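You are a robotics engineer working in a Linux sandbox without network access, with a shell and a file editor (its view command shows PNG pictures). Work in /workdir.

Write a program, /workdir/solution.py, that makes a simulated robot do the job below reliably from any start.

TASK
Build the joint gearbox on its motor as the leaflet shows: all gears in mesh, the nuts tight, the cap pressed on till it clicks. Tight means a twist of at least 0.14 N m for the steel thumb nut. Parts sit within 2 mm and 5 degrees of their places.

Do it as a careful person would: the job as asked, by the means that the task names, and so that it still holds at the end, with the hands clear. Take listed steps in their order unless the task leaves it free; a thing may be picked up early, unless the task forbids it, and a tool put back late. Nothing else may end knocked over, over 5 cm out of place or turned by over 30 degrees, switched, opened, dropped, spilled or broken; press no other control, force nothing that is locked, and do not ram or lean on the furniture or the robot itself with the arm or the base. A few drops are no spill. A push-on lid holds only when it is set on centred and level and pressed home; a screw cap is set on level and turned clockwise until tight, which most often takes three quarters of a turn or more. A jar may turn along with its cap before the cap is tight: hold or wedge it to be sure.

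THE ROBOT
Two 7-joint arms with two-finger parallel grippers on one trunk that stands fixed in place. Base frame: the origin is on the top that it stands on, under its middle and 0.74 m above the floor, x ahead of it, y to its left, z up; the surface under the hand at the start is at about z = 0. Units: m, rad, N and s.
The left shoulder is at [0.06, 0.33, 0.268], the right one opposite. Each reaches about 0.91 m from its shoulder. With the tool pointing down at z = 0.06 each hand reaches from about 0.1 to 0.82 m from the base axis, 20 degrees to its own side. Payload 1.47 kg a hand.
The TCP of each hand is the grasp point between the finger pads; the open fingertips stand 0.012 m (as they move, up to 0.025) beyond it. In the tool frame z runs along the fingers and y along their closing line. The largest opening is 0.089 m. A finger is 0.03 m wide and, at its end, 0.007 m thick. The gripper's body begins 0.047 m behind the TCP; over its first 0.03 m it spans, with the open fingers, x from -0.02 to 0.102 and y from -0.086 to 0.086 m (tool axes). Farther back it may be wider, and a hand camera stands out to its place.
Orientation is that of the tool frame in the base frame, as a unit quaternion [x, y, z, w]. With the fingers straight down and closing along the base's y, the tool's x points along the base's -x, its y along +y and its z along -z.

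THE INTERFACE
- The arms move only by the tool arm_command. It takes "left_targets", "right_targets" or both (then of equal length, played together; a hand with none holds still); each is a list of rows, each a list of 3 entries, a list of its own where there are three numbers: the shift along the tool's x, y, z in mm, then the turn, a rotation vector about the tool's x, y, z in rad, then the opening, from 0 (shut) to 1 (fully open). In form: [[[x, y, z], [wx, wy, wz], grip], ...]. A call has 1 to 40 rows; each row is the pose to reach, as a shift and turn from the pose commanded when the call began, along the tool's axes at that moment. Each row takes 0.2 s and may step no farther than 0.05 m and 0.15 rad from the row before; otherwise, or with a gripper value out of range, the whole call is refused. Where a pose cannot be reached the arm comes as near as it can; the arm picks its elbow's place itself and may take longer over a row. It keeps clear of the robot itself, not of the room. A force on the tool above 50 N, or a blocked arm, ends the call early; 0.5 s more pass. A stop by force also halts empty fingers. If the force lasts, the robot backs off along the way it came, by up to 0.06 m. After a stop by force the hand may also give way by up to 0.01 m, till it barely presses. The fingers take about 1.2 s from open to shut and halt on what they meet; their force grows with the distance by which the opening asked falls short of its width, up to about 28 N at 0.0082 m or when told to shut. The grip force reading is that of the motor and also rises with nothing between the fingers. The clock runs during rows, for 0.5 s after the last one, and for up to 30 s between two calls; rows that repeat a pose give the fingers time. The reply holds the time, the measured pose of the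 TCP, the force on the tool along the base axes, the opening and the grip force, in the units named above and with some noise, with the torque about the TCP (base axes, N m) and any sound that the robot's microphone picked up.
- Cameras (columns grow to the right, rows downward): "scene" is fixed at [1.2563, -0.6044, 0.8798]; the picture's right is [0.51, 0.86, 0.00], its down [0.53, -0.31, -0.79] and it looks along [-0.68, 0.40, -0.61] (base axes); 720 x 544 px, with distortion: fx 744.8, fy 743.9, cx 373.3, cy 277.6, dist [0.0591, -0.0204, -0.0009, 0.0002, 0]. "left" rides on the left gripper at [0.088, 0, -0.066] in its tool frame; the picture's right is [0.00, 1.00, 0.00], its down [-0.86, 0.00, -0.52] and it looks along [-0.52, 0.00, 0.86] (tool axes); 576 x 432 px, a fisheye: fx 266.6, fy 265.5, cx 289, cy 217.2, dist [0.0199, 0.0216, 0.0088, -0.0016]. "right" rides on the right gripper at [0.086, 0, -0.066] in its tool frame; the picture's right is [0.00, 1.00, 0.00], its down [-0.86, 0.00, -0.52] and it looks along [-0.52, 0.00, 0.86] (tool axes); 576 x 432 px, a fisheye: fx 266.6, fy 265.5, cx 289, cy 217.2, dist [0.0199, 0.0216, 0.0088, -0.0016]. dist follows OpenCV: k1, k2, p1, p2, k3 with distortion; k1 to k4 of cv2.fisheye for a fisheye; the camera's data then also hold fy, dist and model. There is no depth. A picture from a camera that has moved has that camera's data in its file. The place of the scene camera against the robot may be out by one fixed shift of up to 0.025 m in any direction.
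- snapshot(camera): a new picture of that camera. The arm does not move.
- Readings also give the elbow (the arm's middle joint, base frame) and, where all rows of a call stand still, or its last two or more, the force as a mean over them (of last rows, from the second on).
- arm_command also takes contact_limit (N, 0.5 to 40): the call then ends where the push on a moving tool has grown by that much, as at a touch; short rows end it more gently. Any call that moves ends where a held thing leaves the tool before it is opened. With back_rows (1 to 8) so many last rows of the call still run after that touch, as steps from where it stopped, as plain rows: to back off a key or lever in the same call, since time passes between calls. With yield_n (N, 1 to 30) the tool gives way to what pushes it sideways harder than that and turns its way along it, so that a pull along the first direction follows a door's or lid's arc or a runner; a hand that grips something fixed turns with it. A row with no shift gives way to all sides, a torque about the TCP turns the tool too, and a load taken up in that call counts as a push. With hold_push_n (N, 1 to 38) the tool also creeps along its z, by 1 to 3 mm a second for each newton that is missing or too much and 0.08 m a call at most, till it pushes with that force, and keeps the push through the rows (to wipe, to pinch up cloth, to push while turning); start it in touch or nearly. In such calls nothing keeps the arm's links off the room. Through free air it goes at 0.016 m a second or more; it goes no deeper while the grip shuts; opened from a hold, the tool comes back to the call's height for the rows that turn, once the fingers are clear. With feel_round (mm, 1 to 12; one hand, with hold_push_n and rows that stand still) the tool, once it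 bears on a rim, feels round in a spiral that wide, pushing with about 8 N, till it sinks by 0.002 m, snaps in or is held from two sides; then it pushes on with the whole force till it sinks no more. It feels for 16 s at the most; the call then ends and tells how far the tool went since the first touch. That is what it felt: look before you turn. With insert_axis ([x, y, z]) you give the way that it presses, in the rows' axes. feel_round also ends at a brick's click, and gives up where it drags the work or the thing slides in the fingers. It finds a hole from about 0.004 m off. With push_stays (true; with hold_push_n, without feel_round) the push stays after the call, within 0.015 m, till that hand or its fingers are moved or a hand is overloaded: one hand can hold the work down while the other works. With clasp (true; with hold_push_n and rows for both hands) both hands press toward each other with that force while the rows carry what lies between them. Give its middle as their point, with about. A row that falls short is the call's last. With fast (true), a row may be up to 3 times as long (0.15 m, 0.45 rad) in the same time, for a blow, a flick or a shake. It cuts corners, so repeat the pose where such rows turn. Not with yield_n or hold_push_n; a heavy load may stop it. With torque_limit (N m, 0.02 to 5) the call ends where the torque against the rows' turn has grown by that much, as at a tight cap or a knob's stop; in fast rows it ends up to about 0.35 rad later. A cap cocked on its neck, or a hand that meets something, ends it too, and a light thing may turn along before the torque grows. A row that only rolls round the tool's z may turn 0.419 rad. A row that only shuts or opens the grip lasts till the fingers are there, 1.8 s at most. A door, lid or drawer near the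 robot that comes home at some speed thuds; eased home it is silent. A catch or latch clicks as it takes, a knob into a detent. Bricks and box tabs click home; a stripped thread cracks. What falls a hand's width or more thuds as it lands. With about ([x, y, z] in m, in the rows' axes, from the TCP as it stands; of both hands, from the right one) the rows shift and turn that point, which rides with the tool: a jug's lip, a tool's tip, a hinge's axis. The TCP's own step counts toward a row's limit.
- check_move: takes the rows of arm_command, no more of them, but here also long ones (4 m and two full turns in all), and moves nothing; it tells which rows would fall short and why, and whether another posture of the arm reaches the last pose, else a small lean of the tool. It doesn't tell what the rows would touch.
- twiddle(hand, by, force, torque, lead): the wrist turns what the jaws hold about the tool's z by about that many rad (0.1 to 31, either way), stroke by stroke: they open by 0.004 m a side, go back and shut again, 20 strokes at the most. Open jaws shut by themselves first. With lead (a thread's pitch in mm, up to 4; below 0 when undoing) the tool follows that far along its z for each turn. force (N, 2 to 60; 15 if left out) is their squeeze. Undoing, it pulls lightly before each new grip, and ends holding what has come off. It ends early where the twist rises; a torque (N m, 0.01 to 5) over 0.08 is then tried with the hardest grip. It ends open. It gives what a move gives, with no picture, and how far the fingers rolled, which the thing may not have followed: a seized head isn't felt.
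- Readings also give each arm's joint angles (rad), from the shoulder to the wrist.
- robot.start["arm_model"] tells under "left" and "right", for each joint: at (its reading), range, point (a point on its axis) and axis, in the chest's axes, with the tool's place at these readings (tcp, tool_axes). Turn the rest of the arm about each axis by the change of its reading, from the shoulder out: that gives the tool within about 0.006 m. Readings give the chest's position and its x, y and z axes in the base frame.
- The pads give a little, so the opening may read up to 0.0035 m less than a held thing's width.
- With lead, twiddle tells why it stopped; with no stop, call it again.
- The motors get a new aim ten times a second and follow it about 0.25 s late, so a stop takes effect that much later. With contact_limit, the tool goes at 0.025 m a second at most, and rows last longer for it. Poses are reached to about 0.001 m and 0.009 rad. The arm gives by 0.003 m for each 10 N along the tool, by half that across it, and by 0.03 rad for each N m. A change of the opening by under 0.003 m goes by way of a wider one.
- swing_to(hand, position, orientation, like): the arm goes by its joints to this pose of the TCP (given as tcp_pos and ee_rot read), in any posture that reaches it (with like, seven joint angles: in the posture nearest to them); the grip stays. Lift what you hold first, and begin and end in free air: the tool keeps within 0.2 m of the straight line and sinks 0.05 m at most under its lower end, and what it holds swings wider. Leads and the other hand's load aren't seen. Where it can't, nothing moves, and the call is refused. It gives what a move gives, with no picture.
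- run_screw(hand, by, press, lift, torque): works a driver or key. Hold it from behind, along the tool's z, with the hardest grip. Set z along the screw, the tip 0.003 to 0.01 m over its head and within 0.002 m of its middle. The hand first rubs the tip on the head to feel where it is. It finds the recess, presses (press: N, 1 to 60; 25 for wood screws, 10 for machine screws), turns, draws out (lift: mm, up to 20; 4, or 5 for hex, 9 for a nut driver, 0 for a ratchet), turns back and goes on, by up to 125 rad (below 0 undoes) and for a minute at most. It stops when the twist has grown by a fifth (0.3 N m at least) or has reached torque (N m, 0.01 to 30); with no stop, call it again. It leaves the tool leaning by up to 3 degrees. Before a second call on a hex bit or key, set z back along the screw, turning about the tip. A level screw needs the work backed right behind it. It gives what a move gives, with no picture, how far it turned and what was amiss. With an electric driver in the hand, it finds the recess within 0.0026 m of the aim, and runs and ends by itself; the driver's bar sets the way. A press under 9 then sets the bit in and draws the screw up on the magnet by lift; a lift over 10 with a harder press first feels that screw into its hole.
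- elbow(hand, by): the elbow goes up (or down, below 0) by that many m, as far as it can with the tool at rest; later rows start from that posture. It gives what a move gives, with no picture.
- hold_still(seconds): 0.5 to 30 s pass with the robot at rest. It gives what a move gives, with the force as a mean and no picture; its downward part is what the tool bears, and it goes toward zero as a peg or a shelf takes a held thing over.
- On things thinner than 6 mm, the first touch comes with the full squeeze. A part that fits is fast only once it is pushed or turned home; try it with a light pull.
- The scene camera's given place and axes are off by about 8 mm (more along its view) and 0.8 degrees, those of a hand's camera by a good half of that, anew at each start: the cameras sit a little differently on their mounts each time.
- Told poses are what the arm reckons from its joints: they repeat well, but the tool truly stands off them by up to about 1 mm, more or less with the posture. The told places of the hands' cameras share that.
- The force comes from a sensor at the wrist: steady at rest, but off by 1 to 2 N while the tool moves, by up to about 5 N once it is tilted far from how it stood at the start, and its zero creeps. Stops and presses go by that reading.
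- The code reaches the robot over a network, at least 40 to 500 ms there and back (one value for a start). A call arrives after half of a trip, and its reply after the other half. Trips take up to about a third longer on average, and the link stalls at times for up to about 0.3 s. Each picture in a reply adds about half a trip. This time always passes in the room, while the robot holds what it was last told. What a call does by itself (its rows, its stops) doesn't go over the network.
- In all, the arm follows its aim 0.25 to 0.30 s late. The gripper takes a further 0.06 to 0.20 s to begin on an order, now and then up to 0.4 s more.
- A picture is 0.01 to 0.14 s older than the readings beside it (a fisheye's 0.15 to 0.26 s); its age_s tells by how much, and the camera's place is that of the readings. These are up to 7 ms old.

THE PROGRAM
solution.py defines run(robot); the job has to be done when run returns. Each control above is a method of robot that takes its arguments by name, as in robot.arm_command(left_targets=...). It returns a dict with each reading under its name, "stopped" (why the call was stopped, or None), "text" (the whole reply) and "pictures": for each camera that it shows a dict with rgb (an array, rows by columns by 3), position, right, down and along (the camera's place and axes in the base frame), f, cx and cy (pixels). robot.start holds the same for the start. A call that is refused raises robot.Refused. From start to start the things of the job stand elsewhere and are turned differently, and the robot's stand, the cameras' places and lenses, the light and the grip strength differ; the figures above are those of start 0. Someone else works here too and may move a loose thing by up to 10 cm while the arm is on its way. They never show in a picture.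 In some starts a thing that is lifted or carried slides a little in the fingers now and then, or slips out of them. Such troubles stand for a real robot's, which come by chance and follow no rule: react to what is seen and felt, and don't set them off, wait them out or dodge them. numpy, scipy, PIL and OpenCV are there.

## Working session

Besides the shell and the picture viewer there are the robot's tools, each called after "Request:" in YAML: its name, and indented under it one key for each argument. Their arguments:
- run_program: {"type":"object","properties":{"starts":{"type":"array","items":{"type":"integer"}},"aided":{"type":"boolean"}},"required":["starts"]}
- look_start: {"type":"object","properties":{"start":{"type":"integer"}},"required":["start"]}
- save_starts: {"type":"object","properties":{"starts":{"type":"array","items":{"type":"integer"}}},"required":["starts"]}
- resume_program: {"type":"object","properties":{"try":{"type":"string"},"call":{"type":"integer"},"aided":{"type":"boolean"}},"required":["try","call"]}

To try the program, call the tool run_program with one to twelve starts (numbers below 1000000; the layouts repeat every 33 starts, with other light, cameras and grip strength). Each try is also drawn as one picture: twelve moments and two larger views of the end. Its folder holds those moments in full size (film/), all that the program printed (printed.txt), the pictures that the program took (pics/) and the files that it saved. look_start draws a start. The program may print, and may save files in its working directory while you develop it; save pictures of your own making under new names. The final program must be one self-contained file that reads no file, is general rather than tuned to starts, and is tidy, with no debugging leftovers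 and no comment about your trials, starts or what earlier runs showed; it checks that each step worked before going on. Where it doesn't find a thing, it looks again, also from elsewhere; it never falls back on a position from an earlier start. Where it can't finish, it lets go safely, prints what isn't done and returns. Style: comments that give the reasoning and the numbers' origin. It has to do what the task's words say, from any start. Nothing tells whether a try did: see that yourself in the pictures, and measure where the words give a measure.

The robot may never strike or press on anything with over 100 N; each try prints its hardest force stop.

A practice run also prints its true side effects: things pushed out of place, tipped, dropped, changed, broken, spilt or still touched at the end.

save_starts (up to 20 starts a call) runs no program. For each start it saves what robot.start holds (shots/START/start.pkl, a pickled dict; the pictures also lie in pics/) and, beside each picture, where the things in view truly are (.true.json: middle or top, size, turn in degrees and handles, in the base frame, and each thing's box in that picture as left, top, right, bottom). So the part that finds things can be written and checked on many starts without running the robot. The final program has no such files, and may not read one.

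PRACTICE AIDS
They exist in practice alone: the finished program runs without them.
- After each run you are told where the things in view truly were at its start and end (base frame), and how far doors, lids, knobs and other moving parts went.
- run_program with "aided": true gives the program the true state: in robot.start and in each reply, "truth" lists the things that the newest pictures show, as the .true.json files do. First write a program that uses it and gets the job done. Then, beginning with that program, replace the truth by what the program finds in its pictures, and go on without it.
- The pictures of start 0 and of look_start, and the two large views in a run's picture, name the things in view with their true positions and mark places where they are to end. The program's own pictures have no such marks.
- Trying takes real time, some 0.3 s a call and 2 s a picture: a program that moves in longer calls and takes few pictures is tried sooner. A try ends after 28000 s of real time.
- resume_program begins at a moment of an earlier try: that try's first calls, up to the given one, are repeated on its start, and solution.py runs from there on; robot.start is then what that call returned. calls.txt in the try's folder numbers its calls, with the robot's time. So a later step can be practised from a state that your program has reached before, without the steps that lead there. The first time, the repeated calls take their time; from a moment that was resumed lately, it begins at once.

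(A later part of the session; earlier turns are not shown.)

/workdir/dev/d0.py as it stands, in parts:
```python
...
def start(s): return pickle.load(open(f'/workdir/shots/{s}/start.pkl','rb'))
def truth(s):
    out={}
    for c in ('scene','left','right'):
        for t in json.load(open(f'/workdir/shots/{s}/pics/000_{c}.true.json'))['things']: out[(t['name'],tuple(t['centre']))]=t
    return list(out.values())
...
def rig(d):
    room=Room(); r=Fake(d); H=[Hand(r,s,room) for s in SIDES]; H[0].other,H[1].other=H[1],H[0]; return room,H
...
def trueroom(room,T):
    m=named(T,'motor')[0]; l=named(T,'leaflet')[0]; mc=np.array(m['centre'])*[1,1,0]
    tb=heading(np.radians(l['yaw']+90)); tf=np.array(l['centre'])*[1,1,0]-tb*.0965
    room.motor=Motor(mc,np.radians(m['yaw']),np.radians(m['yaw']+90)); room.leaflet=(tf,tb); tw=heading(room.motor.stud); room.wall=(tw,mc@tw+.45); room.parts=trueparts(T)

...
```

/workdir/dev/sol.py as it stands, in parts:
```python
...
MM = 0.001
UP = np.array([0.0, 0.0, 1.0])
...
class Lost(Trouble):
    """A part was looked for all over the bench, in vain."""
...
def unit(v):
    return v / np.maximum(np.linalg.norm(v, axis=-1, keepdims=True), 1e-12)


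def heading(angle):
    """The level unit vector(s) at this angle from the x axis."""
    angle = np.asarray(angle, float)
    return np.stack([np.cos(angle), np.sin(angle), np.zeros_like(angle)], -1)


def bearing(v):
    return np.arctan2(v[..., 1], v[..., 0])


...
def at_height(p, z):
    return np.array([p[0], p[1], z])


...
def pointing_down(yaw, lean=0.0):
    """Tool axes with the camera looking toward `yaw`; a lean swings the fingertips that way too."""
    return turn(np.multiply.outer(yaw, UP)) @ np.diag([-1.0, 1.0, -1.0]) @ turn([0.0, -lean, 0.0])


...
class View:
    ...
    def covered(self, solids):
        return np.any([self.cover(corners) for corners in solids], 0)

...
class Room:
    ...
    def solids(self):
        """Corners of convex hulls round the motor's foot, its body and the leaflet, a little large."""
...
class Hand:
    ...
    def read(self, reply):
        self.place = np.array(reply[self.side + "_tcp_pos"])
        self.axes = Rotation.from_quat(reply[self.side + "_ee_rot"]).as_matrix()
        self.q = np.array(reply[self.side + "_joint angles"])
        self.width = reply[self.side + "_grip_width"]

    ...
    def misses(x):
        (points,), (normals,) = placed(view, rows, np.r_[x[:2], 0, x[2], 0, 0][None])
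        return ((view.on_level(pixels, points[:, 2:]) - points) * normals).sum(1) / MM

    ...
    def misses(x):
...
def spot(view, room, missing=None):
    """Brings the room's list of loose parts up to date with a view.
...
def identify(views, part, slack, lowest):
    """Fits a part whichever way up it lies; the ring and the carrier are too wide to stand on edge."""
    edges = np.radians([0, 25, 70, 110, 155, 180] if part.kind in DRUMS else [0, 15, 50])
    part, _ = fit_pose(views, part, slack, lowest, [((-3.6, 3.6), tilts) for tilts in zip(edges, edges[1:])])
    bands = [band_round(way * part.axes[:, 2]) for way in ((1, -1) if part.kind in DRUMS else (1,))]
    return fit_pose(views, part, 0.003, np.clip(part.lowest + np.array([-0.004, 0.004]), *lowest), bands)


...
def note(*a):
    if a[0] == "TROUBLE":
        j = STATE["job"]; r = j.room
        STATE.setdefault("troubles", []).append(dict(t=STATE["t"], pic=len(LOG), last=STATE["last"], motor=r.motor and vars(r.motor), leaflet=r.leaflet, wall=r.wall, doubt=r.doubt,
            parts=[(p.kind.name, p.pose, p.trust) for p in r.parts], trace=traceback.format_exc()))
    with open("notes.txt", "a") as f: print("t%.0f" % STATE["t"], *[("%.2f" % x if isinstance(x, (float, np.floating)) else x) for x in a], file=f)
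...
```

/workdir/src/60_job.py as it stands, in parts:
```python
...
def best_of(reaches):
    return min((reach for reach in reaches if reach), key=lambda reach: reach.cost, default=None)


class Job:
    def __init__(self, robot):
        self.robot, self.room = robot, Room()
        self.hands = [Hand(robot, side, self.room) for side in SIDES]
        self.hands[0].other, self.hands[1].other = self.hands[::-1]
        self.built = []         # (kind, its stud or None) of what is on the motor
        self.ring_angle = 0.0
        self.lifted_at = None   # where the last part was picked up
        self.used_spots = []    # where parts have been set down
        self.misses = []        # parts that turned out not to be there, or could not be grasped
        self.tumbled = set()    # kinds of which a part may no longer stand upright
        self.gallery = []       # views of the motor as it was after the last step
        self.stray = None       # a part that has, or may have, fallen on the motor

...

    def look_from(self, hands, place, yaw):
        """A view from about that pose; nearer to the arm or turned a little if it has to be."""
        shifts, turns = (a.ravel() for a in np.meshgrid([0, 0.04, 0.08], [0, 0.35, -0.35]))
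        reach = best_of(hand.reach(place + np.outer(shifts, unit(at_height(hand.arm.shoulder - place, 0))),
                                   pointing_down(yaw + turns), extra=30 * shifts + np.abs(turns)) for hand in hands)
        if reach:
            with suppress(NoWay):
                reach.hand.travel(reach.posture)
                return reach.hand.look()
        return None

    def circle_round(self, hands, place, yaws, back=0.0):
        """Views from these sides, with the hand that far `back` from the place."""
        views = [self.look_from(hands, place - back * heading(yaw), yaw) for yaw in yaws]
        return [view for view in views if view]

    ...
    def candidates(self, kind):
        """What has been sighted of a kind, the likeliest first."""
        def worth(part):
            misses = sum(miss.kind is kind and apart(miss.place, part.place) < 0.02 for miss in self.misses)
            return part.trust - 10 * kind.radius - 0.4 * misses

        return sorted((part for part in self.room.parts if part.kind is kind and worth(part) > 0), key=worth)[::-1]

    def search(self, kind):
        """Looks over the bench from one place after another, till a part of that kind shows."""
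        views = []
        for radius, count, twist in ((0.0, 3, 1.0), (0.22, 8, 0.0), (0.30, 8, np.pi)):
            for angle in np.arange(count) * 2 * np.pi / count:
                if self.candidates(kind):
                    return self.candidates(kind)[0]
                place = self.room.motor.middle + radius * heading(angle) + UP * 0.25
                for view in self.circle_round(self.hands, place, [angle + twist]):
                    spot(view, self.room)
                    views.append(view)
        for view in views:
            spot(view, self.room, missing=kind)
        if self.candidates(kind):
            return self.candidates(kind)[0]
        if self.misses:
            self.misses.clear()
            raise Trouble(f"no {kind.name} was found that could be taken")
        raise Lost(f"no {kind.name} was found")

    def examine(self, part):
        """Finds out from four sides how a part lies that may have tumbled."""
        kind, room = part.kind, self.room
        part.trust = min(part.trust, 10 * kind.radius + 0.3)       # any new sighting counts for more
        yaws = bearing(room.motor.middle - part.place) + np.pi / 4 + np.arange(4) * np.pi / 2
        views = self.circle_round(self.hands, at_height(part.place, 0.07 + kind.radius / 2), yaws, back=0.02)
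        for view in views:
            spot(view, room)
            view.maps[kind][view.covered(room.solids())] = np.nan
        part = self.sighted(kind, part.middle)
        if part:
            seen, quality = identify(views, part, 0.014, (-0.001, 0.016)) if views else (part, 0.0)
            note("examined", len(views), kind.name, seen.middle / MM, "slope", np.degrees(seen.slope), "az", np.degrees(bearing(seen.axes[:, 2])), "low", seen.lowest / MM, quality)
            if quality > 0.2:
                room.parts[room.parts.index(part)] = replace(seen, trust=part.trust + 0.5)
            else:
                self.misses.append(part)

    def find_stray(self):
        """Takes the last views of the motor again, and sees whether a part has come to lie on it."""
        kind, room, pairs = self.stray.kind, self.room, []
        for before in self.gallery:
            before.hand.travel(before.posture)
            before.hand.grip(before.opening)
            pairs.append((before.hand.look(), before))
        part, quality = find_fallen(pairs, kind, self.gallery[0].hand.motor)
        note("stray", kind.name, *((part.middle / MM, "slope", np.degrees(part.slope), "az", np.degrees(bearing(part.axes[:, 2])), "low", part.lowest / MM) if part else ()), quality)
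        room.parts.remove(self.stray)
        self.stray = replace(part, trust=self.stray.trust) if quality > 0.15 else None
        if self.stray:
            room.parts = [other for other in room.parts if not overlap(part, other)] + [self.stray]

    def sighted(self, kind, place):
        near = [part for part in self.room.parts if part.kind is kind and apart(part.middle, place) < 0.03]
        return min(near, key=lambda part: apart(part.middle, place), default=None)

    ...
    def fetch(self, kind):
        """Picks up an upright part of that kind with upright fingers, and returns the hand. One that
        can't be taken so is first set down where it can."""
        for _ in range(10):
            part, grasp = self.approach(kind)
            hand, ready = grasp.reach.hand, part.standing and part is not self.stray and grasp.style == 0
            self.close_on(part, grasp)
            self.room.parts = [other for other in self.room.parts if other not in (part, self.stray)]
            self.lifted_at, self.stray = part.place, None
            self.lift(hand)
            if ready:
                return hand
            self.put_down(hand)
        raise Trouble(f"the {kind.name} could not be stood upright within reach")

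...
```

```bash
cd /workdir; cat /tmp/fake_all.txt | grep -v "^The gearbox" | awk '{print $1,$5}' | tr '\n' ';'; grep -c -E "TROUBLE|FATAL|LINE" /tmp/fake_all.txt; for s in 18 13; do echo == $s; grep -E "INJECT|TRUTH|examined|stray|put down|TROUBLE|style [1-9]|no grasp|gone|END|TAKE|undo" runs/028_start$s/notes.txt | cut -c1-220 | head -70; done
```

```text
18 10;0 10;1 10;2 10;3 10;4 10;5 10;6 10;7 10;8 10;9 10;10 10;11 10;12 10;13 10;14 10;15 10;16 10;17 10;19 10;20 10;21 10;22 10;23 10;24 10;25 10;26 10;27 10;28 10;29 10;30 10;31 10;32 10;0
== 18
t124 INJECT back ring gear
t124 TAKE BACK True
t223 INJECT back planet gear
t223 TAKE BACK True
t415 INJECT back sun gear
t415 TAKE BACK True
t496 INJECT back carrier plate
t496 TAKE BACK True
t538 style 2 right 35.00
t570 put down thumb nut [ 282.5 -396.4    6.3] lean -0.70 slope 0.21 low -0.21 high 1.78
t574 style 1 right 35.00
t594 put down thumb nut [ 240.4 -354.1    6.2] lean -0.35 slope 0.30 low -0.34 high 1.70
t599 style 1 right 35.00
t625 put down thumb nut [452.4 113.5   6.5] lean -0.35 slope 0.26 low -0.03 high 1.98
t654 INJECT motor thumb nut [302.7  62.3 122. ]
t654    TRUTH  [([378.0, 74.0, 7.0], 0), ([95.0, 47.0, 7.0], 0)] motor [282.2  27.8   0. ]
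t654 TROUBLE the thumb nut slipped out of the fingers
t691 stray thumb nut [376.6  75.6   7.3] slope 8.40 az -109.87 low -0.00 0.77
t701 style 1 right 35.00
t719 put down thumb nut [409.6 156.1   7.6] lean -0.35 slope 0.22 low 1.05 high 3.08
t740 examined 4 thumb nut [409.3 154.2   6.5] slope 0.91 az -74.76 low -0.11 0.86
t950 INJECT back thumb nut
t950 TAKE BACK True
t1006 undo None 32.90
t1063 undo None 31.50
t1113 undo None 31.50
t1144 undo it has come off its thread and is still held 20.30
t1370 examined 4 thumb nut [95.3 46.3  6.1] slope 1.47 az 109.51 low -0.58 0.47
t1377 style 1 right 35.00
t1398 put down thumb nut [238.7 240.5   6.2] lean -0.35 slope 0.06 low -0.31 high 1.70
t1420 examined 4 thumb nut [239.  240.6   6.2] slope 0.11 az -57.52 low -0.35 0.86
t1445 INJECT motor thumb nut [284.2  81.3 121.7]
t1445    TRUTH  [([307.0, 4.0, 88.0], 0), ([327.0, 176.0, 9.0], 45)] motor [282.2  27.8   0. ]
t1445 TROUBLE the thumb nut slipped out of the fingers
t1480 stray thumb nut 0.00
t1502 examined 2 thumb nut [ 193.8 -250.3    6.2] slope 6.06 az 99.61 low -0.89 0.64
t1510 style 1 left 35.00
t1516 TROUBLE the left hand stopped 6 mm short
t1531 examined 3 thumb nut [ 193.1 -250.     6.1] slope 5.05 az -29.11 low -0.88 0.49
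t1539 style 1 left 35.00
t1548 style 1 left 35.00
t1568 put down thumb nut [ 219.6 -163.6    6.4] lean -0.35 slope 0.04 low -0.10 high 1.88
t1590 examined 4 thumb nut [ 220.1 -163.1    5.8] slope 0.02 az 165.92 low -0.66 0.86
t1799 examined 0 thumb nut [ -35.5 -333.2    6.5] slope 0.00 az 0.00 low 0.00 0.00
t1818 examined 4 thumb nut [326.5 175.3   9.2] slope 48.13 az 51.75 low 0.21 0.49
t1847 put down thumb nut [472.8 176.6   5.6] lean -0.19 slope 0.41 low -0.96 high 1.06
t1871 examined 4 thumb nut [473.3 177.1   5.9] slope 0.38 az -8.63 low -0.60 0.84
t1898 INJECT motor thumb nut [341.8  93.6 121.7]
t1898    TRUTH  [([307.0, 4.0, 88.0], 0), ([396.0, 130.0, 7.0], 0), ([250.0, 19.0, 88.0], 0)] motor [282.2  27.8   0. ]
t1898 TROUBLE the thumb nut slipped out of the fingers
t1930 stray thumb nut [394.4 130.6   6.6] slope 10.87 az -114.03 low -0.99 0.64
t1953 put down thumb nut [494.5 240.2   7.2] lean 0.01 slope 0.06 low 0.72 high 2.72
t1973 examined 4 thumb nut [494.6 238.8   5.8] slope 1.12 az -68.50 low -0.85 0.83
t2220 INJECT motor shaft cap [278.4  30.8 122.2]
t2220    TRUTH  [([251.0, 54.0, 63.0], 180)] motor [282.2  27.8   0. ]
t2220 TROUBLE the shaft cap slipped out of the fingers
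t2255 stray shaft cap [251.7  54.1  63.2] slope 179.90 az 12.34 low 52.15 0.79
t2258 style 80 left 23.53
t2264 TROUBLE the fingers met something beside the shaft cap
t2284 stray shaft cap [251.5  54.1  63. ] slope 181.33 az 4.72 low 51.75 0.78
t2288 style 80 left 23.53
t2293 TROUBLE the fingers met something beside the shaft cap
t2313 stray shaft cap [251.8  54.1  63.1] slope 178.23 az 18.75 low 51.81 0.79
t2317 style 75 left 23.60
t2323 TROUBLE the fingers met something beside the shaft cap
t2343 stray shaft cap [251.4  54.   63.2] slope 180.64 az -168.81 low 52.05 0.78
t2345 style 80 left 31.56
t2352 TROUBLE the fingers met something beside the shaft cap
t2373 stray shaft cap [251.6  54.2  63.1] slope 178.60 az 25.86 low 51.88 0.80
t2377 style 80 left 23.56
== 13
t134 INJECT back ring gear
t134 TAKE BACK True
t232 INJECT back planet gear
t232 TAKE BACK True
t358 style 1 right 32.60
t377 put down planet gear [231.3  91.2  17.4] lean -0.34 slope 0.12 low 5.86 high 7.87
t470 INJECT back sun gear
t470 TAKE BACK True
t509 style 1 right 34.00
t536 put down carrier plate [ 499.1 -180.6    8.5] lean -0.35 slope 0.14 low 5.35 high 1.83
t582 INJECT back carrier plate
t582 TAKE BACK True
t645 INJECT motor thumb nut [624.2  47.4 122.1]
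t645    TRUTH  [([803.0, -190.0, 7.0], 0), ([651.0, -162.0, 7.0], 0), ([595.0, 33.0, 18.0], 180)] motor [530.4  29.2   0. ]
t645 TROUBLE the thumb nut slipped out of the fingers
t680 stray thumb nut [594.3  31.9  15.1] slope 122.47 az 3.70 low 2.91 0.06
t701 examined 4 thumb nut [ 802.6 -189.6    6.1] slope 4.19 az -172.80 low -0.87 0.92
t705 style 1 right 35.00
t729 put down thumb nut [ 498.5 -240.6    6.8] lean -0.35 slope 0.30 low 0.27 high 2.29
t751 examined 4 thumb nut [ 498.3 -240.     6. ] slope 1.04 az 40.22 low -0.56 0.88
t964 INJECT back thumb nut
t964 TAKE BACK True
t1040 undo None 32.80
t1090 undo None 31.70
t1148 undo None 31.70
t1170 undo it has come off its thread and is still held 20.50
t1383 examined 4 thumb nut [ 650.6 -162.1    6. ] slope 1.46 az -148.59 low -0.65 0.89
t1409 INJECT motor thumb nut [536.   48.7 121.1]
t1409    TRUTH  [([559.0, 13.0, 88.0], 0), ([566.0, 44.0, 59.0], 180), ([595.0, 33.0, 18.0], 180)] motor [530.4  29.2   0. ]
t1409 TROUBLE the thumb nut slipped out of the fingers
t1443 stray thumb nut [556.5  45.   69.5] slope 40.73 az 110.30 low 60.53 0.27
t1446 style 4 right 26.60
t1453 TROUBLE the fingers met something beside the thumb nut
t1474 stray thumb nut [556.9  44.9  68.7] slope 40.62 az 108.20 low 59.76 0.25
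t1477 style 4 right 26.60
t1484 TROUBLE the fingers met something beside the thumb nut
t1505 stray thumb nut [556.5  44.9  69.2] slope 40.29 az 108.83 low 60.22 0.26
t1508 style 4 right 26.60
t1514 TROUBLE the fingers met something beside the thumb nut
t1535 stray thumb nut [556.5  44.6  68.9] slope 40.96 az 106.10 low 59.93 0.25
t1538 style 4 right 26.60
t1544 TROUBLE the fingers met something beside the thumb nut
t1565 stray thumb nut [556.6  44.9  68.7] slope 41.70 az 104.53 low 59.72 0.26
t1568 style 9 right 27.74
t1574 TROUBLE the fingers met something beside the thumb nut
t1574 END built 7 real 2115 s pics 131
```

```bash
cd /workdir; for s in 17; do echo == $s; grep -E "INJECT|TRUTH|examined|stray|put down|TROUBLE|style [1-9]|no grasp|gone|END|TAKE|undo" runs/028_start$s/notes.txt | cut -c1-200 | head -90; done
```

```text
== 17
t142 INJECT back ring gear
t142 TAKE BACK True
t260 INJECT back planet gear
t260 TAKE BACK True
t389 TROUBLE the planet gear slipped out of the fingers
t435 stray planet gear 0.00
t459 examined 4 planet gear [393.5 437.6  11.4] slope 0.92 az 116.59 low -0.47 0.79
t568 INJECT back sun gear
t568 TAKE BACK True
t668 INJECT back carrier plate
t668 TAKE BACK True
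t743 INJECT motor thumb nut [361.9 150.2 122.2]
t743    TRUTH  [([338.0, 44.0, 7.0], 180), ([181.0, 292.0, 7.0], 0), ([122.0, 84.0, 7.0], 0)] motor [380.2 219.9   0. ]
t743 TROUBLE the thumb nut slipped out of the fingers
t786 stray thumb nut 0.00
t786 examined 0 thumb nut [175.7 288.9   6.5] slope 0.00 az 0.00 low 0.00 0.00
t809 examined 4 thumb nut [337.7  44.8   6.6] slope 179.78 az -168.05 low 0.02 0.47
t845 put down thumb nut [288.7  41.1  19. ] lean 0.63 slope 85.43 low 8.65 high 1.95
t867 examined 4 thumb nut [289.5  43.1  10.5] slope 89.86 az 135.85 low 0.17 0.43
t873 style 1 right 34.60
t876 gone thumb nut
t904 examined 4 thumb nut [121.7  83.9   5.8] slope 1.17 az -40.01 low -0.78 0.89
t1127 INJECT back thumb nut
t1127 TAKE BACK True
t1197 undo None 32.80
t1248 undo None 31.60
t1307 undo None 31.60
t1342 undo it has come off its thread and is still held 20.40
t1571 examined 4 thumb nut [289.3  42.9  10.4] slope 91.11 az 134.91 low -0.05 0.42
t1577 style 1 right 34.60
t1580 gone thumb nut
t1600 examined 4 thumb nut [289.4  42.9  10.4] slope 89.91 az 136.58 low 0.10 0.43
t1607 style 1 right 34.60
t1610 gone thumb nut
t1630 examined 4 thumb nut [289.3  43.   10.4] slope 91.31 az 135.74 low -0.09 0.42
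t1636 style 1 right 34.60
t1665 put down thumb nut [288.6 -19.1  14.7] lean -0.96 slope 0.27 low 8.15 high 2.08
t1694 examined 4 thumb nut [289.3 -19.9   6.1] slope 2.64 az 164.57 low -0.67 0.86
t1726 INJECT motor thumb nut [349.7 152.7 123. ]
t1726    TRUTH  [([301.0, 121.0, 10.0], 90), ([181.0, 292.0, 7.0], 0), ([363.0, 249.0, 88.0], 0)] motor [380.2 219.9   0. ]
t1726 TROUBLE the thumb nut slipped out of the fingers
t1772 stray thumb nut [301.  122.   11.2] slope 90.54 az 75.44 low 0.82 0.34
t1778 style 4 left 34.60
t1801 put down thumb nut [258.2 -79.3  11.8] lean 0.63 slope 54.33 low 2.58 high 4.45
t1825 examined 4 thumb nut [264.4 -72.7   6. ] slope 0.97 az 67.39 low -0.56 0.66
t2043 examined 0 thumb nut [180.7 298.8   6.5] slope 0.00 az 0.00 low 0.00 0.00
t2990 TROUBLE no thumb nut could be measured
t4100 TROUBLE no thumb nut could be measured
t5282 TROUBLE no thumb nut could be measured
t6403 TROUBLE no thumb nut could be measured
t7452 TROUBLE no thumb nut could be measured
t8717 TROUBLE no thumb nut could be measured
t8717 END built 8 real 9628 s pics 1254
```

```bash
cd /workdir; for s in 4 11 16; do echo == $s; grep -E "INJECT motor|TRUTH|examined|stray|put down|TROUBLE|style [1-9]|no grasp|gone|END|undo" runs/028_start$s/notes.txt | cut -c1-170 | head -34; grep END runs/028_start$s/notes.txt; done
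```

```text
== 4
t210 TROUBLE what the fingers closed on was not as wide as a planet gear
t222 gone planet gear
t341 TROUBLE the planet gear slipped out of the fingers
t386 stray planet gear 0.00
t413 examined 4 planet gear [308.6 -97.4  11.2] slope 0.08 az 38.93 low -0.35 0.86
t489 examined 4 planet gear [170.1  19.1  11.8] slope 0.12 az -58.93 low 0.23 0.76
t644 style 1 left 34.00
t676 put down carrier plate [320.1 -29.7   6.6] lean -0.35 slope 0.11 low 3.55 high 1.42
t798 INJECT motor thumb nut [550.3 -14.3 123. ]
t798    TRUTH  [([530.0, -13.0, 62.0], 90), ([614.0, -136.0, 7.0], 0), ([767.0, -132.0, 7.0], 0)] motor [529.8  30.1   0. ]
t798 TROUBLE the thumb nut slipped out of the fingers
t841 stray thumb nut [529.6  -8.5  64.1] slope 120.59 az -80.55 low 51.97 0.43
t841 no grasp thumb nut [528.6  -3.   67.5] True
t841 no grasp thumb nut [528.6  -3.   67.5] True
t841 no grasp thumb nut [528.6  -3.   67.5] True
t841 no grasp thumb nut [528.6  -3.   67.5] True
t841 no grasp thumb nut [528.6  -3.   67.5] True
t869 examined 4 thumb nut [ 613.5 -136.3    6.2] slope 0.07 az -20.83 low -0.28 0.88
t1164 undo None 32.40
t1215 undo None 31.70
t1273 undo None 31.10
t1296 undo it has come off its thread and is still held 20.30
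t1517 examined 4 thumb nut [ 766.6 -132.4    5.8] slope 0.88 az -164.58 low -0.83 0.56
t1522 style 1 right 35.00
t1551 put down thumb nut [ 500.5 -239.9    6.5] lean -0.36 slope 0.32 low -0.04 high 1.98
t1575 examined 4 thumb nut [ 500.1 -239.7    6.1] slope 0.37 az -175.39 low -0.46 0.87
t1605 INJECT motor thumb nut [500.4  -0.7 121.3]
t1605    TRUTH  [([530.0, -13.0, 62.0], 90), ([559.0, 13.0, 88.0], 0), ([417.0, -132.0, 7.0], 0)] motor [529.8  30.1   0. ]
t1605 TROUBLE the thumb nut slipped out of the fingers
t1643 stray thumb nut 0.00
t1662 examined 4 thumb nut [ 416.3 -131.9    6.2] slope 1.56 az -122.06 low -0.42 0.88
t1684 TROUBLE the thumb nut slipped out of the fingers
t1728 stray thumb nut 0.00
t1746 examined 4 thumb nut [ 436.1 -107.2    5.9] slope 0.41 az -99.81 low -0.66 0.88
t6426 END built 8 real 8471 s pics 544
== 11
t377 style 1 right 31.80
t398 put down sun gear [259.6 299.1  11.6] lean -0.35 slope 0.30 low 0.01 high 2.05
t584 INJECT motor thumb nut [364.6  32.5 121.7]
t584    TRUTH  [([131.0, -139.0, 7.0], 0), ([525.0, -261.0, 7.0], 0), ([365.0, 33.0, 7.0], 0)] motor [379.6 119.3   0. ]
t584 TROUBLE the thumb nut slipped out of the fingers
t619 stray thumb nut [364.   32.8   7. ] slope 6.87 az -58.10 low -0.21 0.47
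t630 style 1 left 35.00
t648 put down thumb nut [259.9 -60.3   7.2] lean -0.35 slope 0.05 low 0.69 high 2.69
t670 examined 4 thumb nut [260.3 -60.1   6.1] slope 0.77 az -47.95 low -0.49 0.88
t954 undo None 31.70
t1003 undo None 31.70
t1062 undo None 31.70
t1083 undo it has come off its thread and is still held 20.50
t1291 examined 4 thumb nut [ 131.4 -138.1    6.2] slope 1.26 az 120.24 low -0.46 0.89
t1320 INJECT motor thumb nut [343.2  74.3 122.4]
t1320    TRUTH  [([344.0, 74.0, 76.0], 0), ([525.0, -261.0, 7.0], 0), ([363.0, 149.0, 88.0], 0)] motor [379.6 119.3   0. ]
t1320 TROUBLE the thumb nut slipped out of the fingers
t1356 stray thumb nut [343.3  74.2  75.3] slope 15.97 az 55.18 low 67.30 0.55
t1385 put down thumb nut [ 230.2 -121.6    6.6] lean 0.00 slope 0.31 low 0.11 high 2.14
t1408 examined 4 thumb nut [ 233.3 -121.8    6.4] slope 0.49 az 87.78 low -0.19 0.86
t1632 examined 4 thumb nut [ 524.3 -261.     6.3] slope 1.42 az 17.21 low -0.36 0.90
t1661 INJECT motor thumb nut [413.3 115.1 121.8]
t1661    TRUTH  [([363.0, 91.0, 88.0], 0), ([391.0, 81.0, 63.0], 90), ([363.0, 149.0, 88.0], 0)] motor [379.6 119.3   0. ]
t1661 TROUBLE the thumb nut slipped out of the fingers
t1696 stray thumb nut [391.4  74.8  65.4] slope 129.02 az 98.44 low 53.30 0.24
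t1696 no grasp thumb nut [392.1  69.8  69.5] True
t1696 no grasp thumb nut [392.1  69.8  69.5] True
t1696 no grasp thumb nut [392.1  69.8  69.5] True
t1696 no grasp thumb nut [392.1  69.8  69.5] True
t1696 no grasp thumb nut [392.1  69.8  69.5] True
t1696 no grasp thumb nut [392.1  69.8  69.5] True
t1696 no grasp thumb nut [392.1  69.8  69.5] True
t1776 examined 0 thumb nut [-31.  333.1   6.5] slope 0.00 az 0.00 low 0.00 0.00
t1897 examined 4 thumb nut [438.7  69.5   7.9] slope 3.73 az -170.95 low 1.01 0.00
t3927 END built 8 real 4649 s pics 482
== 16
t604 INJECT motor thumb nut [368.9  48.5 121.5]
t604    TRUTH  [([505.0, -143.0, 7.0], 0), ([388.0, -59.0, 7.0], 180), ([249.0, -158.0, 7.0], 0)] motor [380.3 120.4   0. ]
t604 TROUBLE the thumb nut slipped out of the fingers
t638 stray thumb nut 0.00
t662 examined 4 thumb nut [ 250.  -158.3    6.3] slope 0.96 az -139.84 low -0.28 0.54
t962 undo None 78.00
t1021 undo None 31.50
t1069 undo None 31.50
t1113 undo it has come off its thread and is still held 20.30
t1327 examined 4 thumb nut [ 505.  -143.8    5.8] slope 2.48 az 94.99 low -1.00 0.42
t1361 INJECT motor thumb nut [369.3  81.3 122.1]
t1361    TRUTH  [([401.0, 86.0, 61.0], 38), ([388.0, -59.0, 7.0], 180), ([414.0, 117.0, 88.0], 0)] motor [381.2 115.4   0. ]
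t1361 TROUBLE the thumb nut slipped out of the fingers
t1398 stray thumb nut [400.3  87.5  62.4] slope 50.86 az 26.54 low 53.48 0.53
t1404 style 46 left 17.87
t1413 TROUBLE what the fingers closed on was not as wide as a thumb nut
t1436 stray thumb nut [399.6  79.4  59.9] slope 36.21 az 123.80 low 51.04 0.43
t1436 no grasp thumb nut [401.7  76.2  54.7] True
t1436 no grasp thumb nut [401.7  76.2  54.7] True
t1436 no grasp thumb nut [401.7  76.2  54.7] True
t1436 no grasp thumb nut [401.7  76.2  54.7] True
t1461 examined 4 thumb nut [388.6 -59.3   6.9] slope 181.79 az 176.70 low 0.12 0.48
t1496 put down thumb nut [451.  -91.3  19.3] lean 0.63 slope 84.11 low 8.94 high 2.16
t1517 examined 4 thumb nut [452.5 -88.7  10.5] slope 90.40 az 136.66 low 0.18 0.41
t1523 style 2 left 34.60
t1548 put down thumb nut [240.1 -71.3  10.4] lean 0.63 slope 14.03 low 2.61 high 1.74
t1570 examined 4 thumb nut [239.2 -69.8   6. ] slope 0.90 az 130.43 low -0.59 0.89
t1905 examined 0 thumb nut [-23.8 332.7   6.5] slope 0.00 az 0.00 low 0.00 0.00
t1986 examined 4 thumb nut [608.6 261.6  19.7] slope 13.81 az -147.37 low 11.90 0.00
t2017 examined 4 thumb nut [ 568.5 -142.8    8.6] slope 6.87 az 157.29 low 1.39 0.00
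t2059 examined 4 thumb nut [328.2  56.6  11. ] slope 19.37 az 46.65 low 2.85 0.00
t2087 examined 4 thumb nut [324.9 172.   10.4] slope 3.21 az -11.23 low 3.59 0.00
t2119 examined 4 thumb nut [443.4  57.3  10.3] slope 15.91 az 108.38 low 2.35 0.00
t2147 examined 3 thumb nut [440.4 179.7   8.8] slope 11.80 az 102.38 low 1.21 0.00
t5333 END built 8 real 7493 s pics 484
```

```bash
cd /workdir; python - <<'E'
import re
p='src/60_job.py'; s=open(p).read()
s=s.replace('''    def look_from(self, hands, place, yaw):
        """A view from about that pose; nearer to the arm or turned a little if it has to be."""
        shifts, turns = (a.ravel() for a in np.meshgrid([0, 0.04, 0.08], [0, 0.35, -0.35]))
        reach = best_of(hand.reach(place + np.outer(shifts, unit(at_height(hand.arm.shoulder - place, 0))),
                                   pointing_down(yaw + turns), extra=30 * shifts + np.abs(turns)) for hand in hands)
''','''    def look_from(self, hands, place, yaw, lean):
        """A view from about that pose; nearer to the arm or turned a little if it has to be."""
        shifts, turns = (a.ravel() for a in np.meshgrid([0, 0.04, 0.08], [0, 0.35, -0.35]))
        axes, extra = pointing_down(yaw + turns, lean), 30 * shifts + np.abs(turns)
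        reach = best_of(hand.reach(place + np.outer(shifts, unit(at_height(hand.arm.shoulder - place, 0))),
                                   axes, extra=extra) for hand in hands)
''')
s=s.replace('''    def circle_round(self, hands, place, yaws, back=0.0):
        """Views from these sides, with the hand that far `back` from the place."""
        views = [self.look_from(hands, place - back * heading(yaw), yaw) for yaw in yaws]
''','''    def circle_round(self, hands, place, yaws, back=0.0, lean=0.0):
        """Views from these sides, with the hand that far `back` from the place."""
        views = [self.look_from(hands, place - back * heading(yaw), yaw, lean) for yaw in yaws]
''')
open(p,'w').write(s)
E
dev/mk.sh; cat dev/d0.py; cat dev/g7.py; grep -n "twiddle" runs/028_start16/calls.txt | sed -n 1,12p | cut -c1-250; awk '/^t9[0-6][0-9] /' runs/028_start16/notes.txt | cut -c1-200
```

```text
import sys,pickle,json,time; sys.path.insert(0,'/workdir/dev')
from sol import *
import sol
np.set_printoptions(precision=3,suppress=True,linewidth=190)
def start(s): return pickle.load(open(f'/workdir/shots/{s}/start.pkl','rb'))
def truth(s):
    out={}
    for c in ('scene','left','right'):
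        for t in json.load(open(f'/workdir/shots/{s}/pics/000_{c}.true.json'))['things']: out[(t['name'],tuple(t['centre']))]=t
    return list(out.values())
def named(T,n): return [t for t in T if n in t['name']]
def save(name,rgb): cv2.imwrite(f'/workdir/pics/{name}.png',np.ascontiguousarray(rgb[...,::-1]))
def grid(ims,cols):
    ims=[np.dstack([i]*3) if i.ndim==2 else i for i in ims]
    h=max(i.shape[0] for i in ims);w=max(i.shape[1] for i in ims)
    W=np.zeros((h*((len(ims)+cols-1)//cols),w*cols,3),np.uint8)
    for k,i in enumerate(ims): W[k//cols*h:k//cols*h+i.shape[0],k%cols*w:k%cols*w+i.shape[1]]=i
    return W
def u8(a): return np.clip(a,0,255).astype(np.uint8)
class Fake:
    class Refused(Exception): pass
    def __init__(s,d): s.start=d
def rig(d):
    room=Room(); r=Fake(d); H=[Hand(r,s,room) for s in SIDES]; H[0].other,H[1].other=H[1],H[0]; return room,H
def startviews(d,H): return [H[0].view(d['pictures']['scene'],False)]+[h.view(d['pictures'][h.side]) for h in H]
def overlay(v,pieces=(),pose=None,sc=1,box=None,gain=1.2,mask=True):
    im=v.rgb.astype(np.float32)*gain
    if mask: im[~v.known]=im[~v.known]*.6+[60,0,60]
    if box is None: box=(0,0,im.shape[1],im.shape[0])
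    im=u8(cv2.resize(im[box[1]:box[3],box[0]:box[2]],None,fx=sc,fy=sc,interpolation=cv2.INTER_CUBIC))
    for item in pieces:
        o=item[1]; p=item[2] if len(item)>2 else pose
        for u in (v.pixels(placed(v,o,np.array([p],float))[0][0])-box[:2]+.5)*sc-.5: cv2.circle(im,(int(round(u[0])),int(round(u[1]))),1,(0,255,0) if sc>1.5 else (255,255,0),-1)
    return im

def logviews(run,s=0,idx=None,mount=None):
    """views of an old experiment log, with a rig of that start"""
    d=start(s); room,H=rig(d); out=[]
    for i,(tag,c,o,last) in enumerate(pickle.load(open(f'/workdir/runs/{run}/log.pkl','rb'))):
        if idx is not None and i not in idx: continue
        for h in H: h.read(last)
        h=H[1] if c=='right' else H[0]
        if mount is not None and c=='right': h.mount=mount(h) if callable(mount) else mount
        v=h.view(o['pictures'][c],c!='scene'); v.tag=tag; v.truth=o.get('truth'); v.toolpose=(h.place,h.axes,h.width); out.append(v)
    return room,H,out
KN={'ring':RING,'planet':PLANET,'sun':SUN,'carrier':CARRIER,'nut':NUT,'cap':CAP}
def trueparts(T):
    out=[]
    for t in T:
        for n,k in KN.items():
            if n in t['name'] and 'block' not in t['name']: out.append(Part(k,np.array(t['centre'][:2]+[t['foot_top_z'][0]]),np.radians(t['yaw']+(90 if k is CARRIER else 0)))); break
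    return out
def trueroom(room,T):
    m=named(T,'motor')[0]; l=named(T,'leaflet')[0]; mc=np.array(m['centre'])*[1,1,0]
    tb=heading(np.radians(l['yaw']+90)); tf=np.array(l['centre'])*[1,1,0]-tb*.0965
    room.motor=Motor(mc,np.radians(m['yaw']),np.radians(m['yaw']+90)); room.leaflet=(tf,tb); tw=heading(room.motor.stud); room.wall=(tw,mc@tw+.45); room.parts=trueparts(T)

def runviews(run,idx=None):
    """views of a logged run (dev/log.py)"""
    D=pickle.load(open(f'/workdir/runs/{run}/log.pkl','rb')); s=int(run.split('start')[1])
    d=dict(D['start']); d['pictures']=D.get('startpics') or start(s%33 if s>36 else s)['pictures']
    room,H=rig(d); out=[]
    for i,e in enumerate(D['log']):
        if idx is not None and i not in idx: continue
        for h in H: h.read(e['last']); h.jaws=0
        c=e['cam']; h=H[1] if c=='right' else H[0]
        if e['mount'] is not None: h.mount=e['mount']
        p=dict(e['pic']); p['rgb']=cv2.imdecode(p['rgb'],1)
        v=h.view(p,c!='scene'); v.i=i; v.truth=e['truth']; v.tool=(h.place,h.axes,h.width); v.who=e['who']; v.cam=c
        v.held=e['held'] and Hold([k for k in COUNTS if k.name==e['held'][0]][0],*e['held'][1:3]); out.append(v)
    return room,H,out
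from d0 import *
sol.note=lambda *a:None
rng=np.random.default_rng(0)
for st in map(int,sys.argv[1:]):
    d=start(st); room,H=rig(d); trueroom(room,truth(st)); room.doubt=.003; out=[]
    for h in H:
        Q=list(h.folded[h.slack(h.folded).min(1)>0][::9]); G=[]
        for p in room.parts:
            for places,axes,w in grasps(p)[:4]:
                r=h.reach(places,axes,HOVER,p,opening=w+.014)
                if r: G.append(r.posture); break
        bad=0;n=0;tm=0;ln=0
        for k in range(40):
            a=Q[rng.integers(len(Q))]; b=G[rng.integers(len(G))] if G else a
            if k%2: a=G[rng.integers(len(G))] if G else a
            h.q=a; h.width=h.jaws=.035; t0=time.time(); n+=1
            try: ln=max(ln,len(h.route(b,False)))
            except NoWay: bad+=1; print('   fail',st,h.side,a.round(2),b.round(2),h.slack(a).min().round(3),h.slack(b).min().round(3))
            tm=max(tm,time.time()-t0)
        out.append('%s %d/%d maxlen %d %.1fs'%(h.side,bad,n,ln,tm))
    print(st,*out,flush=True)
412:412 743.7 s twiddle
414:414 785.4 s twiddle
416:416 835.5 s twiddle
418:418 864.6 s twiddle
435:435 961.6 s twiddle
436:436 1020.7 s twiddle
437:437 1069.4 s twiddle
438:438 1113.4 s twiddle
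454:454 1164.9 s twiddle
456:456 1215.0 s twiddle
458:458 1255.9 s twiddle
460:460 1290.9 s twiddle
t962 undo None 78.00
```

```bash
cd /workdir/dev; cat > g8.py <<'E'
from d0 import *
sol.note=lambda *a:None
rng=np.random.default_rng(0)
def nviews(H,room,part,lean):
    kind=part.kind; n=0
    for yaw in bearing(room.motor.middle-part.place)+np.pi/4+np.arange(4)*np.pi/2:
        place=at_height(part.place,.07+kind.radius/2)-.02*heading(yaw)
        shifts, turns = (a.ravel() for a in np.meshgrid([0, 0.04, 0.08], [0, 0.35, -0.35]))
        axes, extra = pointing_down(yaw + turns, lean), 30 * shifts + np.abs(turns)
        n+=bool(best_of(h.reach(place + np.outer(shifts, unit(at_height(h.arm.shoulder - place, 0))),axes, extra=extra) for h in H))
    return n
for st in map(int,sys.argv[1:]):
    d=start(st); room,H=rig(d); trueroom(room,truth(st)); room.doubt=.003; out=[]
    for h in H: h.width=h.jaws=.035
    for p in room.parts:
        n=nviews(H,room,p,0.)
        if n<3: out.append('%s %s %d+%d+%d'%(p.kind.name,p.place[:2],n,nviews(H,room,p,-.5),nviews(H,room,p,-.8)))
    print(st,*out,sep=' | ',flush=True)
E
OMP_NUM_THREADS=1 python g8.py $(seq 0 16) > /tmp/a.txt & OMP_NUM_THREADS=1 python g8.py $(seq 17 32) > /tmp/b.txt; wait; cat /tmp/a.txt /tmp/b.txt
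```

```text
0
1
2 | shaft cap [0.881 0.142] 0+2+2
3 | planet gear [0.152 0.423] 0+2+2 | thumb nut [ 0.208 -0.277] 2+3+3
4
5 | planet gear [0.179 0.282] 1+3+3 | planet gear [0.239 0.432] 2+3+3
6
7
8 | sun gear [0.244 0.417] 2+4+4 | thumb nut [0.175 0.266] 1+3+3
9
10 | ring gear [ 0.829 -0.099] 2+2+2
11
12
13
14
15 | thumb nut [ 0.164 -0.248] 2+3+3
16 | ring gear [0.219 0.353] 0+3+3
17 | thumb nut [0.181 0.292] 0+3+3
18
19
20
21
22
23 | planet gear [0.161 0.365] 0+1+2
24 | thumb nut [ 0.81  -0.049] 2+3+3
25 | planet gear [ 0.854 -0.03 ] 0+2+2
26 | planet gear [0.159 0.332] 0+0+1 | sun gear [0.202 0.466] 2+3+3
27
28
29 | shaft cap [0.835 0.076] 1+2+2
30 | shaft cap [ 0.078 -0.036] 2+3+2
31
32 | thumb nut [0.814 0.04 ] 1+2+2
```

```bash
cd /workdir; python - <<'E'
p='src/60_job.py'; s=open(p).read()
old=s[s.index('    def search(self, kind):'):s.index('    def find_stray(self):')]
new='''    def search(self, kind):
        """Looks over the bench from one place after another, till a part of that kind shows."""
        while not self.candidates(kind):
            if self.sweeps == 3:
                raise Lost(f"no {kind.name} was found that could be taken")
            views = []
            for radius, count, twist in ((0.0, 3, 1.0), (0.22, 8, 0.0), (0.30, 8, np.pi)):
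                for angle in (np.arange(count) + self.sweeps / 3) * 2 * np.pi / count:
                    place = self.room.motor.middle + radius * heading(angle) + UP * 0.25
                    for view in self.circle_round(self.hands, place, [angle + twist]):
                        spot(view, self.room)
                        views.append(view)
                    if self.candidates(kind):
                        return self.candidates(kind)[0]
            self.sweeps += 1
            self.misses.clear()     # with nothing else to go by, those get another try
            for view in views:
                spot(view, self.room, missing=kind)
        return self.candidates(kind)[0]

    def examine(self, part):
        """Finds out from four sides how a part lies that may have tumbled."""
        kind, room = part.kind, self.room
        part.trust = min(part.trust, 10 * kind.radius + 0.3)       # any new sighting counts for more
        yaws = bearing(room.motor.middle - part.place) + np.pi / 4 + np.arange(4) * np.pi / 2
        over = at_height(part.place, 0.07 + kind.radius / 2)
        views = self.circle_round(self.hands, over, yaws, back=0.02)
        if len(views) < 3:      # far out or close to a column, only a leaning hand gets near
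            views += self.circle_round(self.hands, over, yaws, back=-0.05, lean=-0.8)
        for view in views:
            spot(view, room)
            view.maps[kind][view.covered(room.solids())] = np.nan
        part = self.sighted(kind, part.middle)
        if part:
            seen, quality = identify(views, part, 0.014, (-0.001, 0.016)) if views else (part, 0.0)
            note("examined", len(views), kind.name, seen.middle / MM, "slope", np.degrees(seen.slope), "az", np.degrees(bearing(seen.axes[:, 2])), "low", seen.lowest / MM, quality)
            if quality > 0.2:
                room.parts[room.parts.index(part)] = replace(seen, trust=part.trust + 0.5)
            else:
                self.misses.append(part)

'''
s=s.replace(old,new)
s=s.replace('''        self.misses = []        # parts that turned out not to be there, or could not be grasped
''','''        self.misses = []        # parts that turned out not to be there, or could not be grasped
        self.sweeps = 0         # how often the whole bench has been searched since a part was last picked up
''')
s=s.replace('''            self.lifted_at, self.stray = part.place, None
''','''            self.lifted_at, self.stray, self.sweeps = part.place, None, 0
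''')
s=s.replace('''        spot(view, room)
        part = self.sighted(kind, part.middle)
        if part is None or (kind in self.tumbled and not part.examined):
            note("gone", kind.name)
            return None
''','''        if part.standing:       # a toppled nut mirrors the table too well to be spotted from every side
            spot(view, room)
            part = self.sighted(kind, part.middle)
        if part is None or (kind in self.tumbled and not part.examined):
            note("gone", kind.name)
            return None
''')
open(p,'w').write(s)
E
grep -n "size_up" -A8 src/60_job.py | head -40; cat dev/q8.py; ls runs | wc -l; du -sh runs; df -h /workdir | tail -1
```

```text
123:    def size_up(self):
124-        """Finds the motor and the leaflet roughly, without moving."""
125-        views = [hand.look() for hand in self.hands]
126-        views.insert(0, self.hands[0].view(self.robot.snapshot(camera="scene")["pictures"]["scene"], own=False))
127-        motor, quality = fit_motor(views, find_motor(views))
128-        if quality < 0.35 or not self.set_room(views, motor, doubt=0.02):
129-            raise Trouble("the motor and the leaflet were not found")
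130-
131-    def set_room(self, views, motor, doubt):
--
180:        self.size_up()
181-        for hand in self.hands:
182-            hand.motor = None
183-        for hand in sorted(self.hands, key=lambda hand: -hand.slack(hand.q).min()):
184-            self.learn(hand)
185-
186-    def candidates(self, kind):
187-        """What has been sighted of a kind, the likeliest first."""
188-        def worth(part):
import pickle,sys,glob,numpy as np,re
for f in sorted(sum([glob.glob(f'/workdir/runs/{p}*/log.pkl') for p in sys.argv[1:]],[])):
    D=pickle.load(open(f,'rb')); L=D['log']; txt=open(f[:-7]+('notes.txt' if glob.glob(f[:-7]+'notes.txt') else 'printed.txt')).read().splitlines()
    ev=[(float(l.split()[0][1:]),l) for l in txt if re.search('TROUBLE.*(slipped)',l)]
    for t,l in ev:
        before=[e for e in L if e['last']['t']<t and e['who'][-3] in('close_on','approach') or e['last']['t']<t and e['who'][-2] in('close_on','approach')][-1]
        name=[n for n in('ring','planet','sun','carrier','nut','cap') if n in l.split('TROUBLE')[1].replace('during','')][0]
        tcp=np.array(before['last'][before['cam']+'_tcp_pos'])
        B=[x for x in before['truth'] if name in x['name']]; b=min(B,key=lambda x:np.linalg.norm(np.array(x['centre'])-tcp)) if B else None
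        known=[np.array(x['centre']) for e in L if e['last']['t']<t for x in e['truth'] if name in x['name']]
        new=None
        for e in L:
            if e['last']['t']>t and new is None:
                for x in e['truth']:
                    if name in x['name'] and min(np.linalg.norm(np.array(x['centre'])-k) for k in known)>.0015: new=x
        m=[x for e in L for x in e['truth'] if 'motor' in x['name']][0]['centre'][:2]
        print(f[14:25],'t%d'%t,'dt %.1f'%(t-before['last']['t']),l.split('TROUBLE')[1][:38],'from',b and b['centre'][:2],'to',new and (new['centre'],new['tilt']),'motor',m)
78
5.7G	runs
/dev/vda        252G  9.0G   73G  12% /
```

```bash
cd /workdir; grep -h calibrated runs/02[3-8]*/notes.txt | awk '{print $NF}' | sort -n | uniq -c | tr '\n' ' '; echo; grep -H calibrated runs/02[3-8]*/notes.txt | awk '$NF>0.5' | cut -c1-200; grep -h "TROUBLE" runs/023*/notes.txt | cut -d' ' -f3- | sort | uniq -c
```

```text
      1 0.17       1 0.18       2 0.19       3 0.20       3 0.21       6 0.22       6 0.23      11 0.24       7 0.25      12 0.26       6 0.27       5 0.28       6 0.29       5 0.30       5 0.31       9 0.32       6 0.33       3 0.34       2 0.35       7 0.36       2 0.37       4 0.38       7 0.39       2 0.40       1 0.41       1 0.42       4 0.43       1 0.44       2 0.45       1 0.46       1 0.47       1 0.48       1 0.51       2 0.56       1 0.84 
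runs/023_start10/notes.txt:t25 calibrated left [ 0.7 11.1 -2.9 19.4  0.  -0.1] [366.4 -29.7   0. ] 0.81 0.84
runs/023_start10/notes.txt:t90 calibrated left [ 1.4  4.3 -0.8 -0.3  0.8  0.2] [366.1 -27.3   0. ] 0.31 0.56
runs/026_start0/notes.txt:t63 calibrated left [-0.2 22.9 -3.9 64.4 -5.8 -0.8] [430.8  29.5   0. ] -0.09 0.56
runs/026_start10/notes.txt:t26 calibrated left [ 0.8 23.9 -4.3 76.4  2.2  0.5] [368.5 -30.3   0. ] 0.88 0.51
      4 the carrier plate slipped out of the fingers
      1 the fingers met something beside the ring gear
      1 the fingers met something beside the thumb nut
      1 the left camera's views of the motor don't agree
      1 the planet gear keeps shifting in the fingers
      1 the ring gear slipped out of the fingers
      1 the shaft cap slipped out of the fingers
      2 the thumb nut slipped out of the fingers
      2 what the fingers closed on was not as wide as a planet gear
      1 what the fingers closed on was not as wide as a ring gear
```

```bash
cd /workdir; for r in 023_start10 026_start0 026_start10 027_start0 025_start0 024_start0; do echo == $r; grep -E "calibrated|   <" runs/$r/notes.txt | head -8 | cut -c1-200; done; grep -h calibrated runs/02[3-8]*/notes.txt | sed 's/.*calibrated [a-z]* \[//; s/\].*//' | awk '{m=0; for(i=1;i<=3;i++){a=$i<0?-$i:$i; if(a>m)m=a}; print int(m)}' | sort -n | uniq -c
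```

```text
== 023_start10
t25 calibrated left [ 0.7 11.1 -2.9 19.4  0.  -0.1] [366.4 -29.7   0. ] 0.81 0.84
t53 calibrated right [-2.3  4.1 12.9  1.8  0.3  0.5] [370.1 -29.8   0. ] 0.43 0.24
t67 calibrated right [-3.   2.3 12.8 -6.7  3.5  1.5] [370.  -29.8   0. ] 0.35 0.35
t90 calibrated left [ 1.4  4.3 -0.8 -0.3  0.8  0.2] [366.1 -27.3   0. ] 0.31 0.56
t104 calibrated left [ -1.    4.1 -11.8  -6.2  11.9   1.3] [369.6 -30.5   0. ] 0.59 0.32
t679    < twiddle the twist at the wrist rose to the torque asked for  
t886    < twiddle the twist at the wrist rose to the torque asked for  
t1101    < twiddle the twist at the wrist rose to the torque asked for  
== 026_start0
t28 calibrated right [-2.5 -0.3 -0.2 -0.2  0.3  0.4] [430.4  30.4   0. ] -0.03 0.26
t40 calibrated right [-2.5 -0.2 -0.2  0.6  0.3  0.7] [430.5  30.2   0. ] -0.01 0.30
t63 calibrated left [-0.2 22.9 -3.9 64.4 -5.8 -0.8] [430.8  29.5   0. ] -0.09 0.56
t75 calibrated left [-0.1  7.  -7.6 -3.7 -7.1 -0.7] [430.9  29.2   0. ] -0.22 0.39
t164    < arm_command  thud 
t1318    < arm_command stopped in row 2 (left hand): it sank and bears again, or is held from two sides  
== 026_start10
t26 calibrated left [ 0.8 23.9 -4.3 76.4  2.2  0.5] [368.5 -30.3   0. ] 0.88 0.51
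t40 calibrated left [ -1.5   4.1 -11.8  -6.8  13.6   1.6] [369.7 -30.6   0. ] 0.74 0.31
t64 calibrated right [-2.3  3.7 13.   0.2  0.5  0.5] [370.  -29.7   0. ] 0.11 0.23
t78 calibrated right [-3.   2.4 13.  -6.3  3.9  1.5] [369.9 -29.7   0. ] 0.16 0.30
t184    < arm_command stopped in row 2 (left hand): it sank and bears again, or is held from two sides  
t978    < swing_to stopped (right hand): the held thing left the tool; the commanded pose is now th  
t1078    < arm_command stopped in row 1 (right hand): the held thing left the tool; the commanded pose   
t1757    < arm_command stopped in row 11 (left hand): the held thing left the tool; the commanded pose   
== 027_start0
== 025_start0
t28 calibrated right [-2.6 -0.3 -0.3 -0.1  0.5  0.6] [430.3  30.1   0. ] -0.00 0.21
t41 calibrated right [-2.7  0.2 -0.1  2.2  0.7  0.7] [430.4  30.1   0. ] -0.01 0.27
t64 calibrated left [-0.4 21.3 -4.3 57.5 -4.8 -0.7] [430.9  29.7   0. ] -0.17 0.48
t76 calibrated left [ 0.2  6.9 -7.5 -4.1 -8.  -1. ] [430.9  29.4   0. ] -0.27 0.43
t383    < arm_command stopped in row 2 (left hand): it sank and bears again, or is held from two sides  
t718    < twiddle the twist at the wrist rose to the torque asked for  
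t1123    < twiddle the twist at the wrist rose to the torque asked for  
t1552    < twiddle the twist at the wrist rose to the torque asked for  
== 024_start0
t28 calibrated right [-2.6 -0.3 -0.3 -0.   0.6  0.8] [430.4  30.3   0. ] -0.07 0.26
t41 calibrated right [-2.7  0.  -0.1  1.6  1.1  1.1] [430.5  30.3   0. ] -0.03 0.30
t63 calibrated left [-0.1  8.3 -7.4  1.1 -6.5 -0.9] [430.9  29.2   0. ] -0.20 0.32
t76 calibrated left [ 0.1  7.2 -7.5 -3.2 -7.7 -1.1] [430.9  29.1   0. ] -0.25 0.38
     12 1
     10 2
     34 3
     24 4
     21 5
      7 6
     10 7
      5 8
      4 9
      3 11
      2 12
      2 13
      1 21
      1 22
      1 23grep: runs/027_start0/notes.txt: No such file or directory
```

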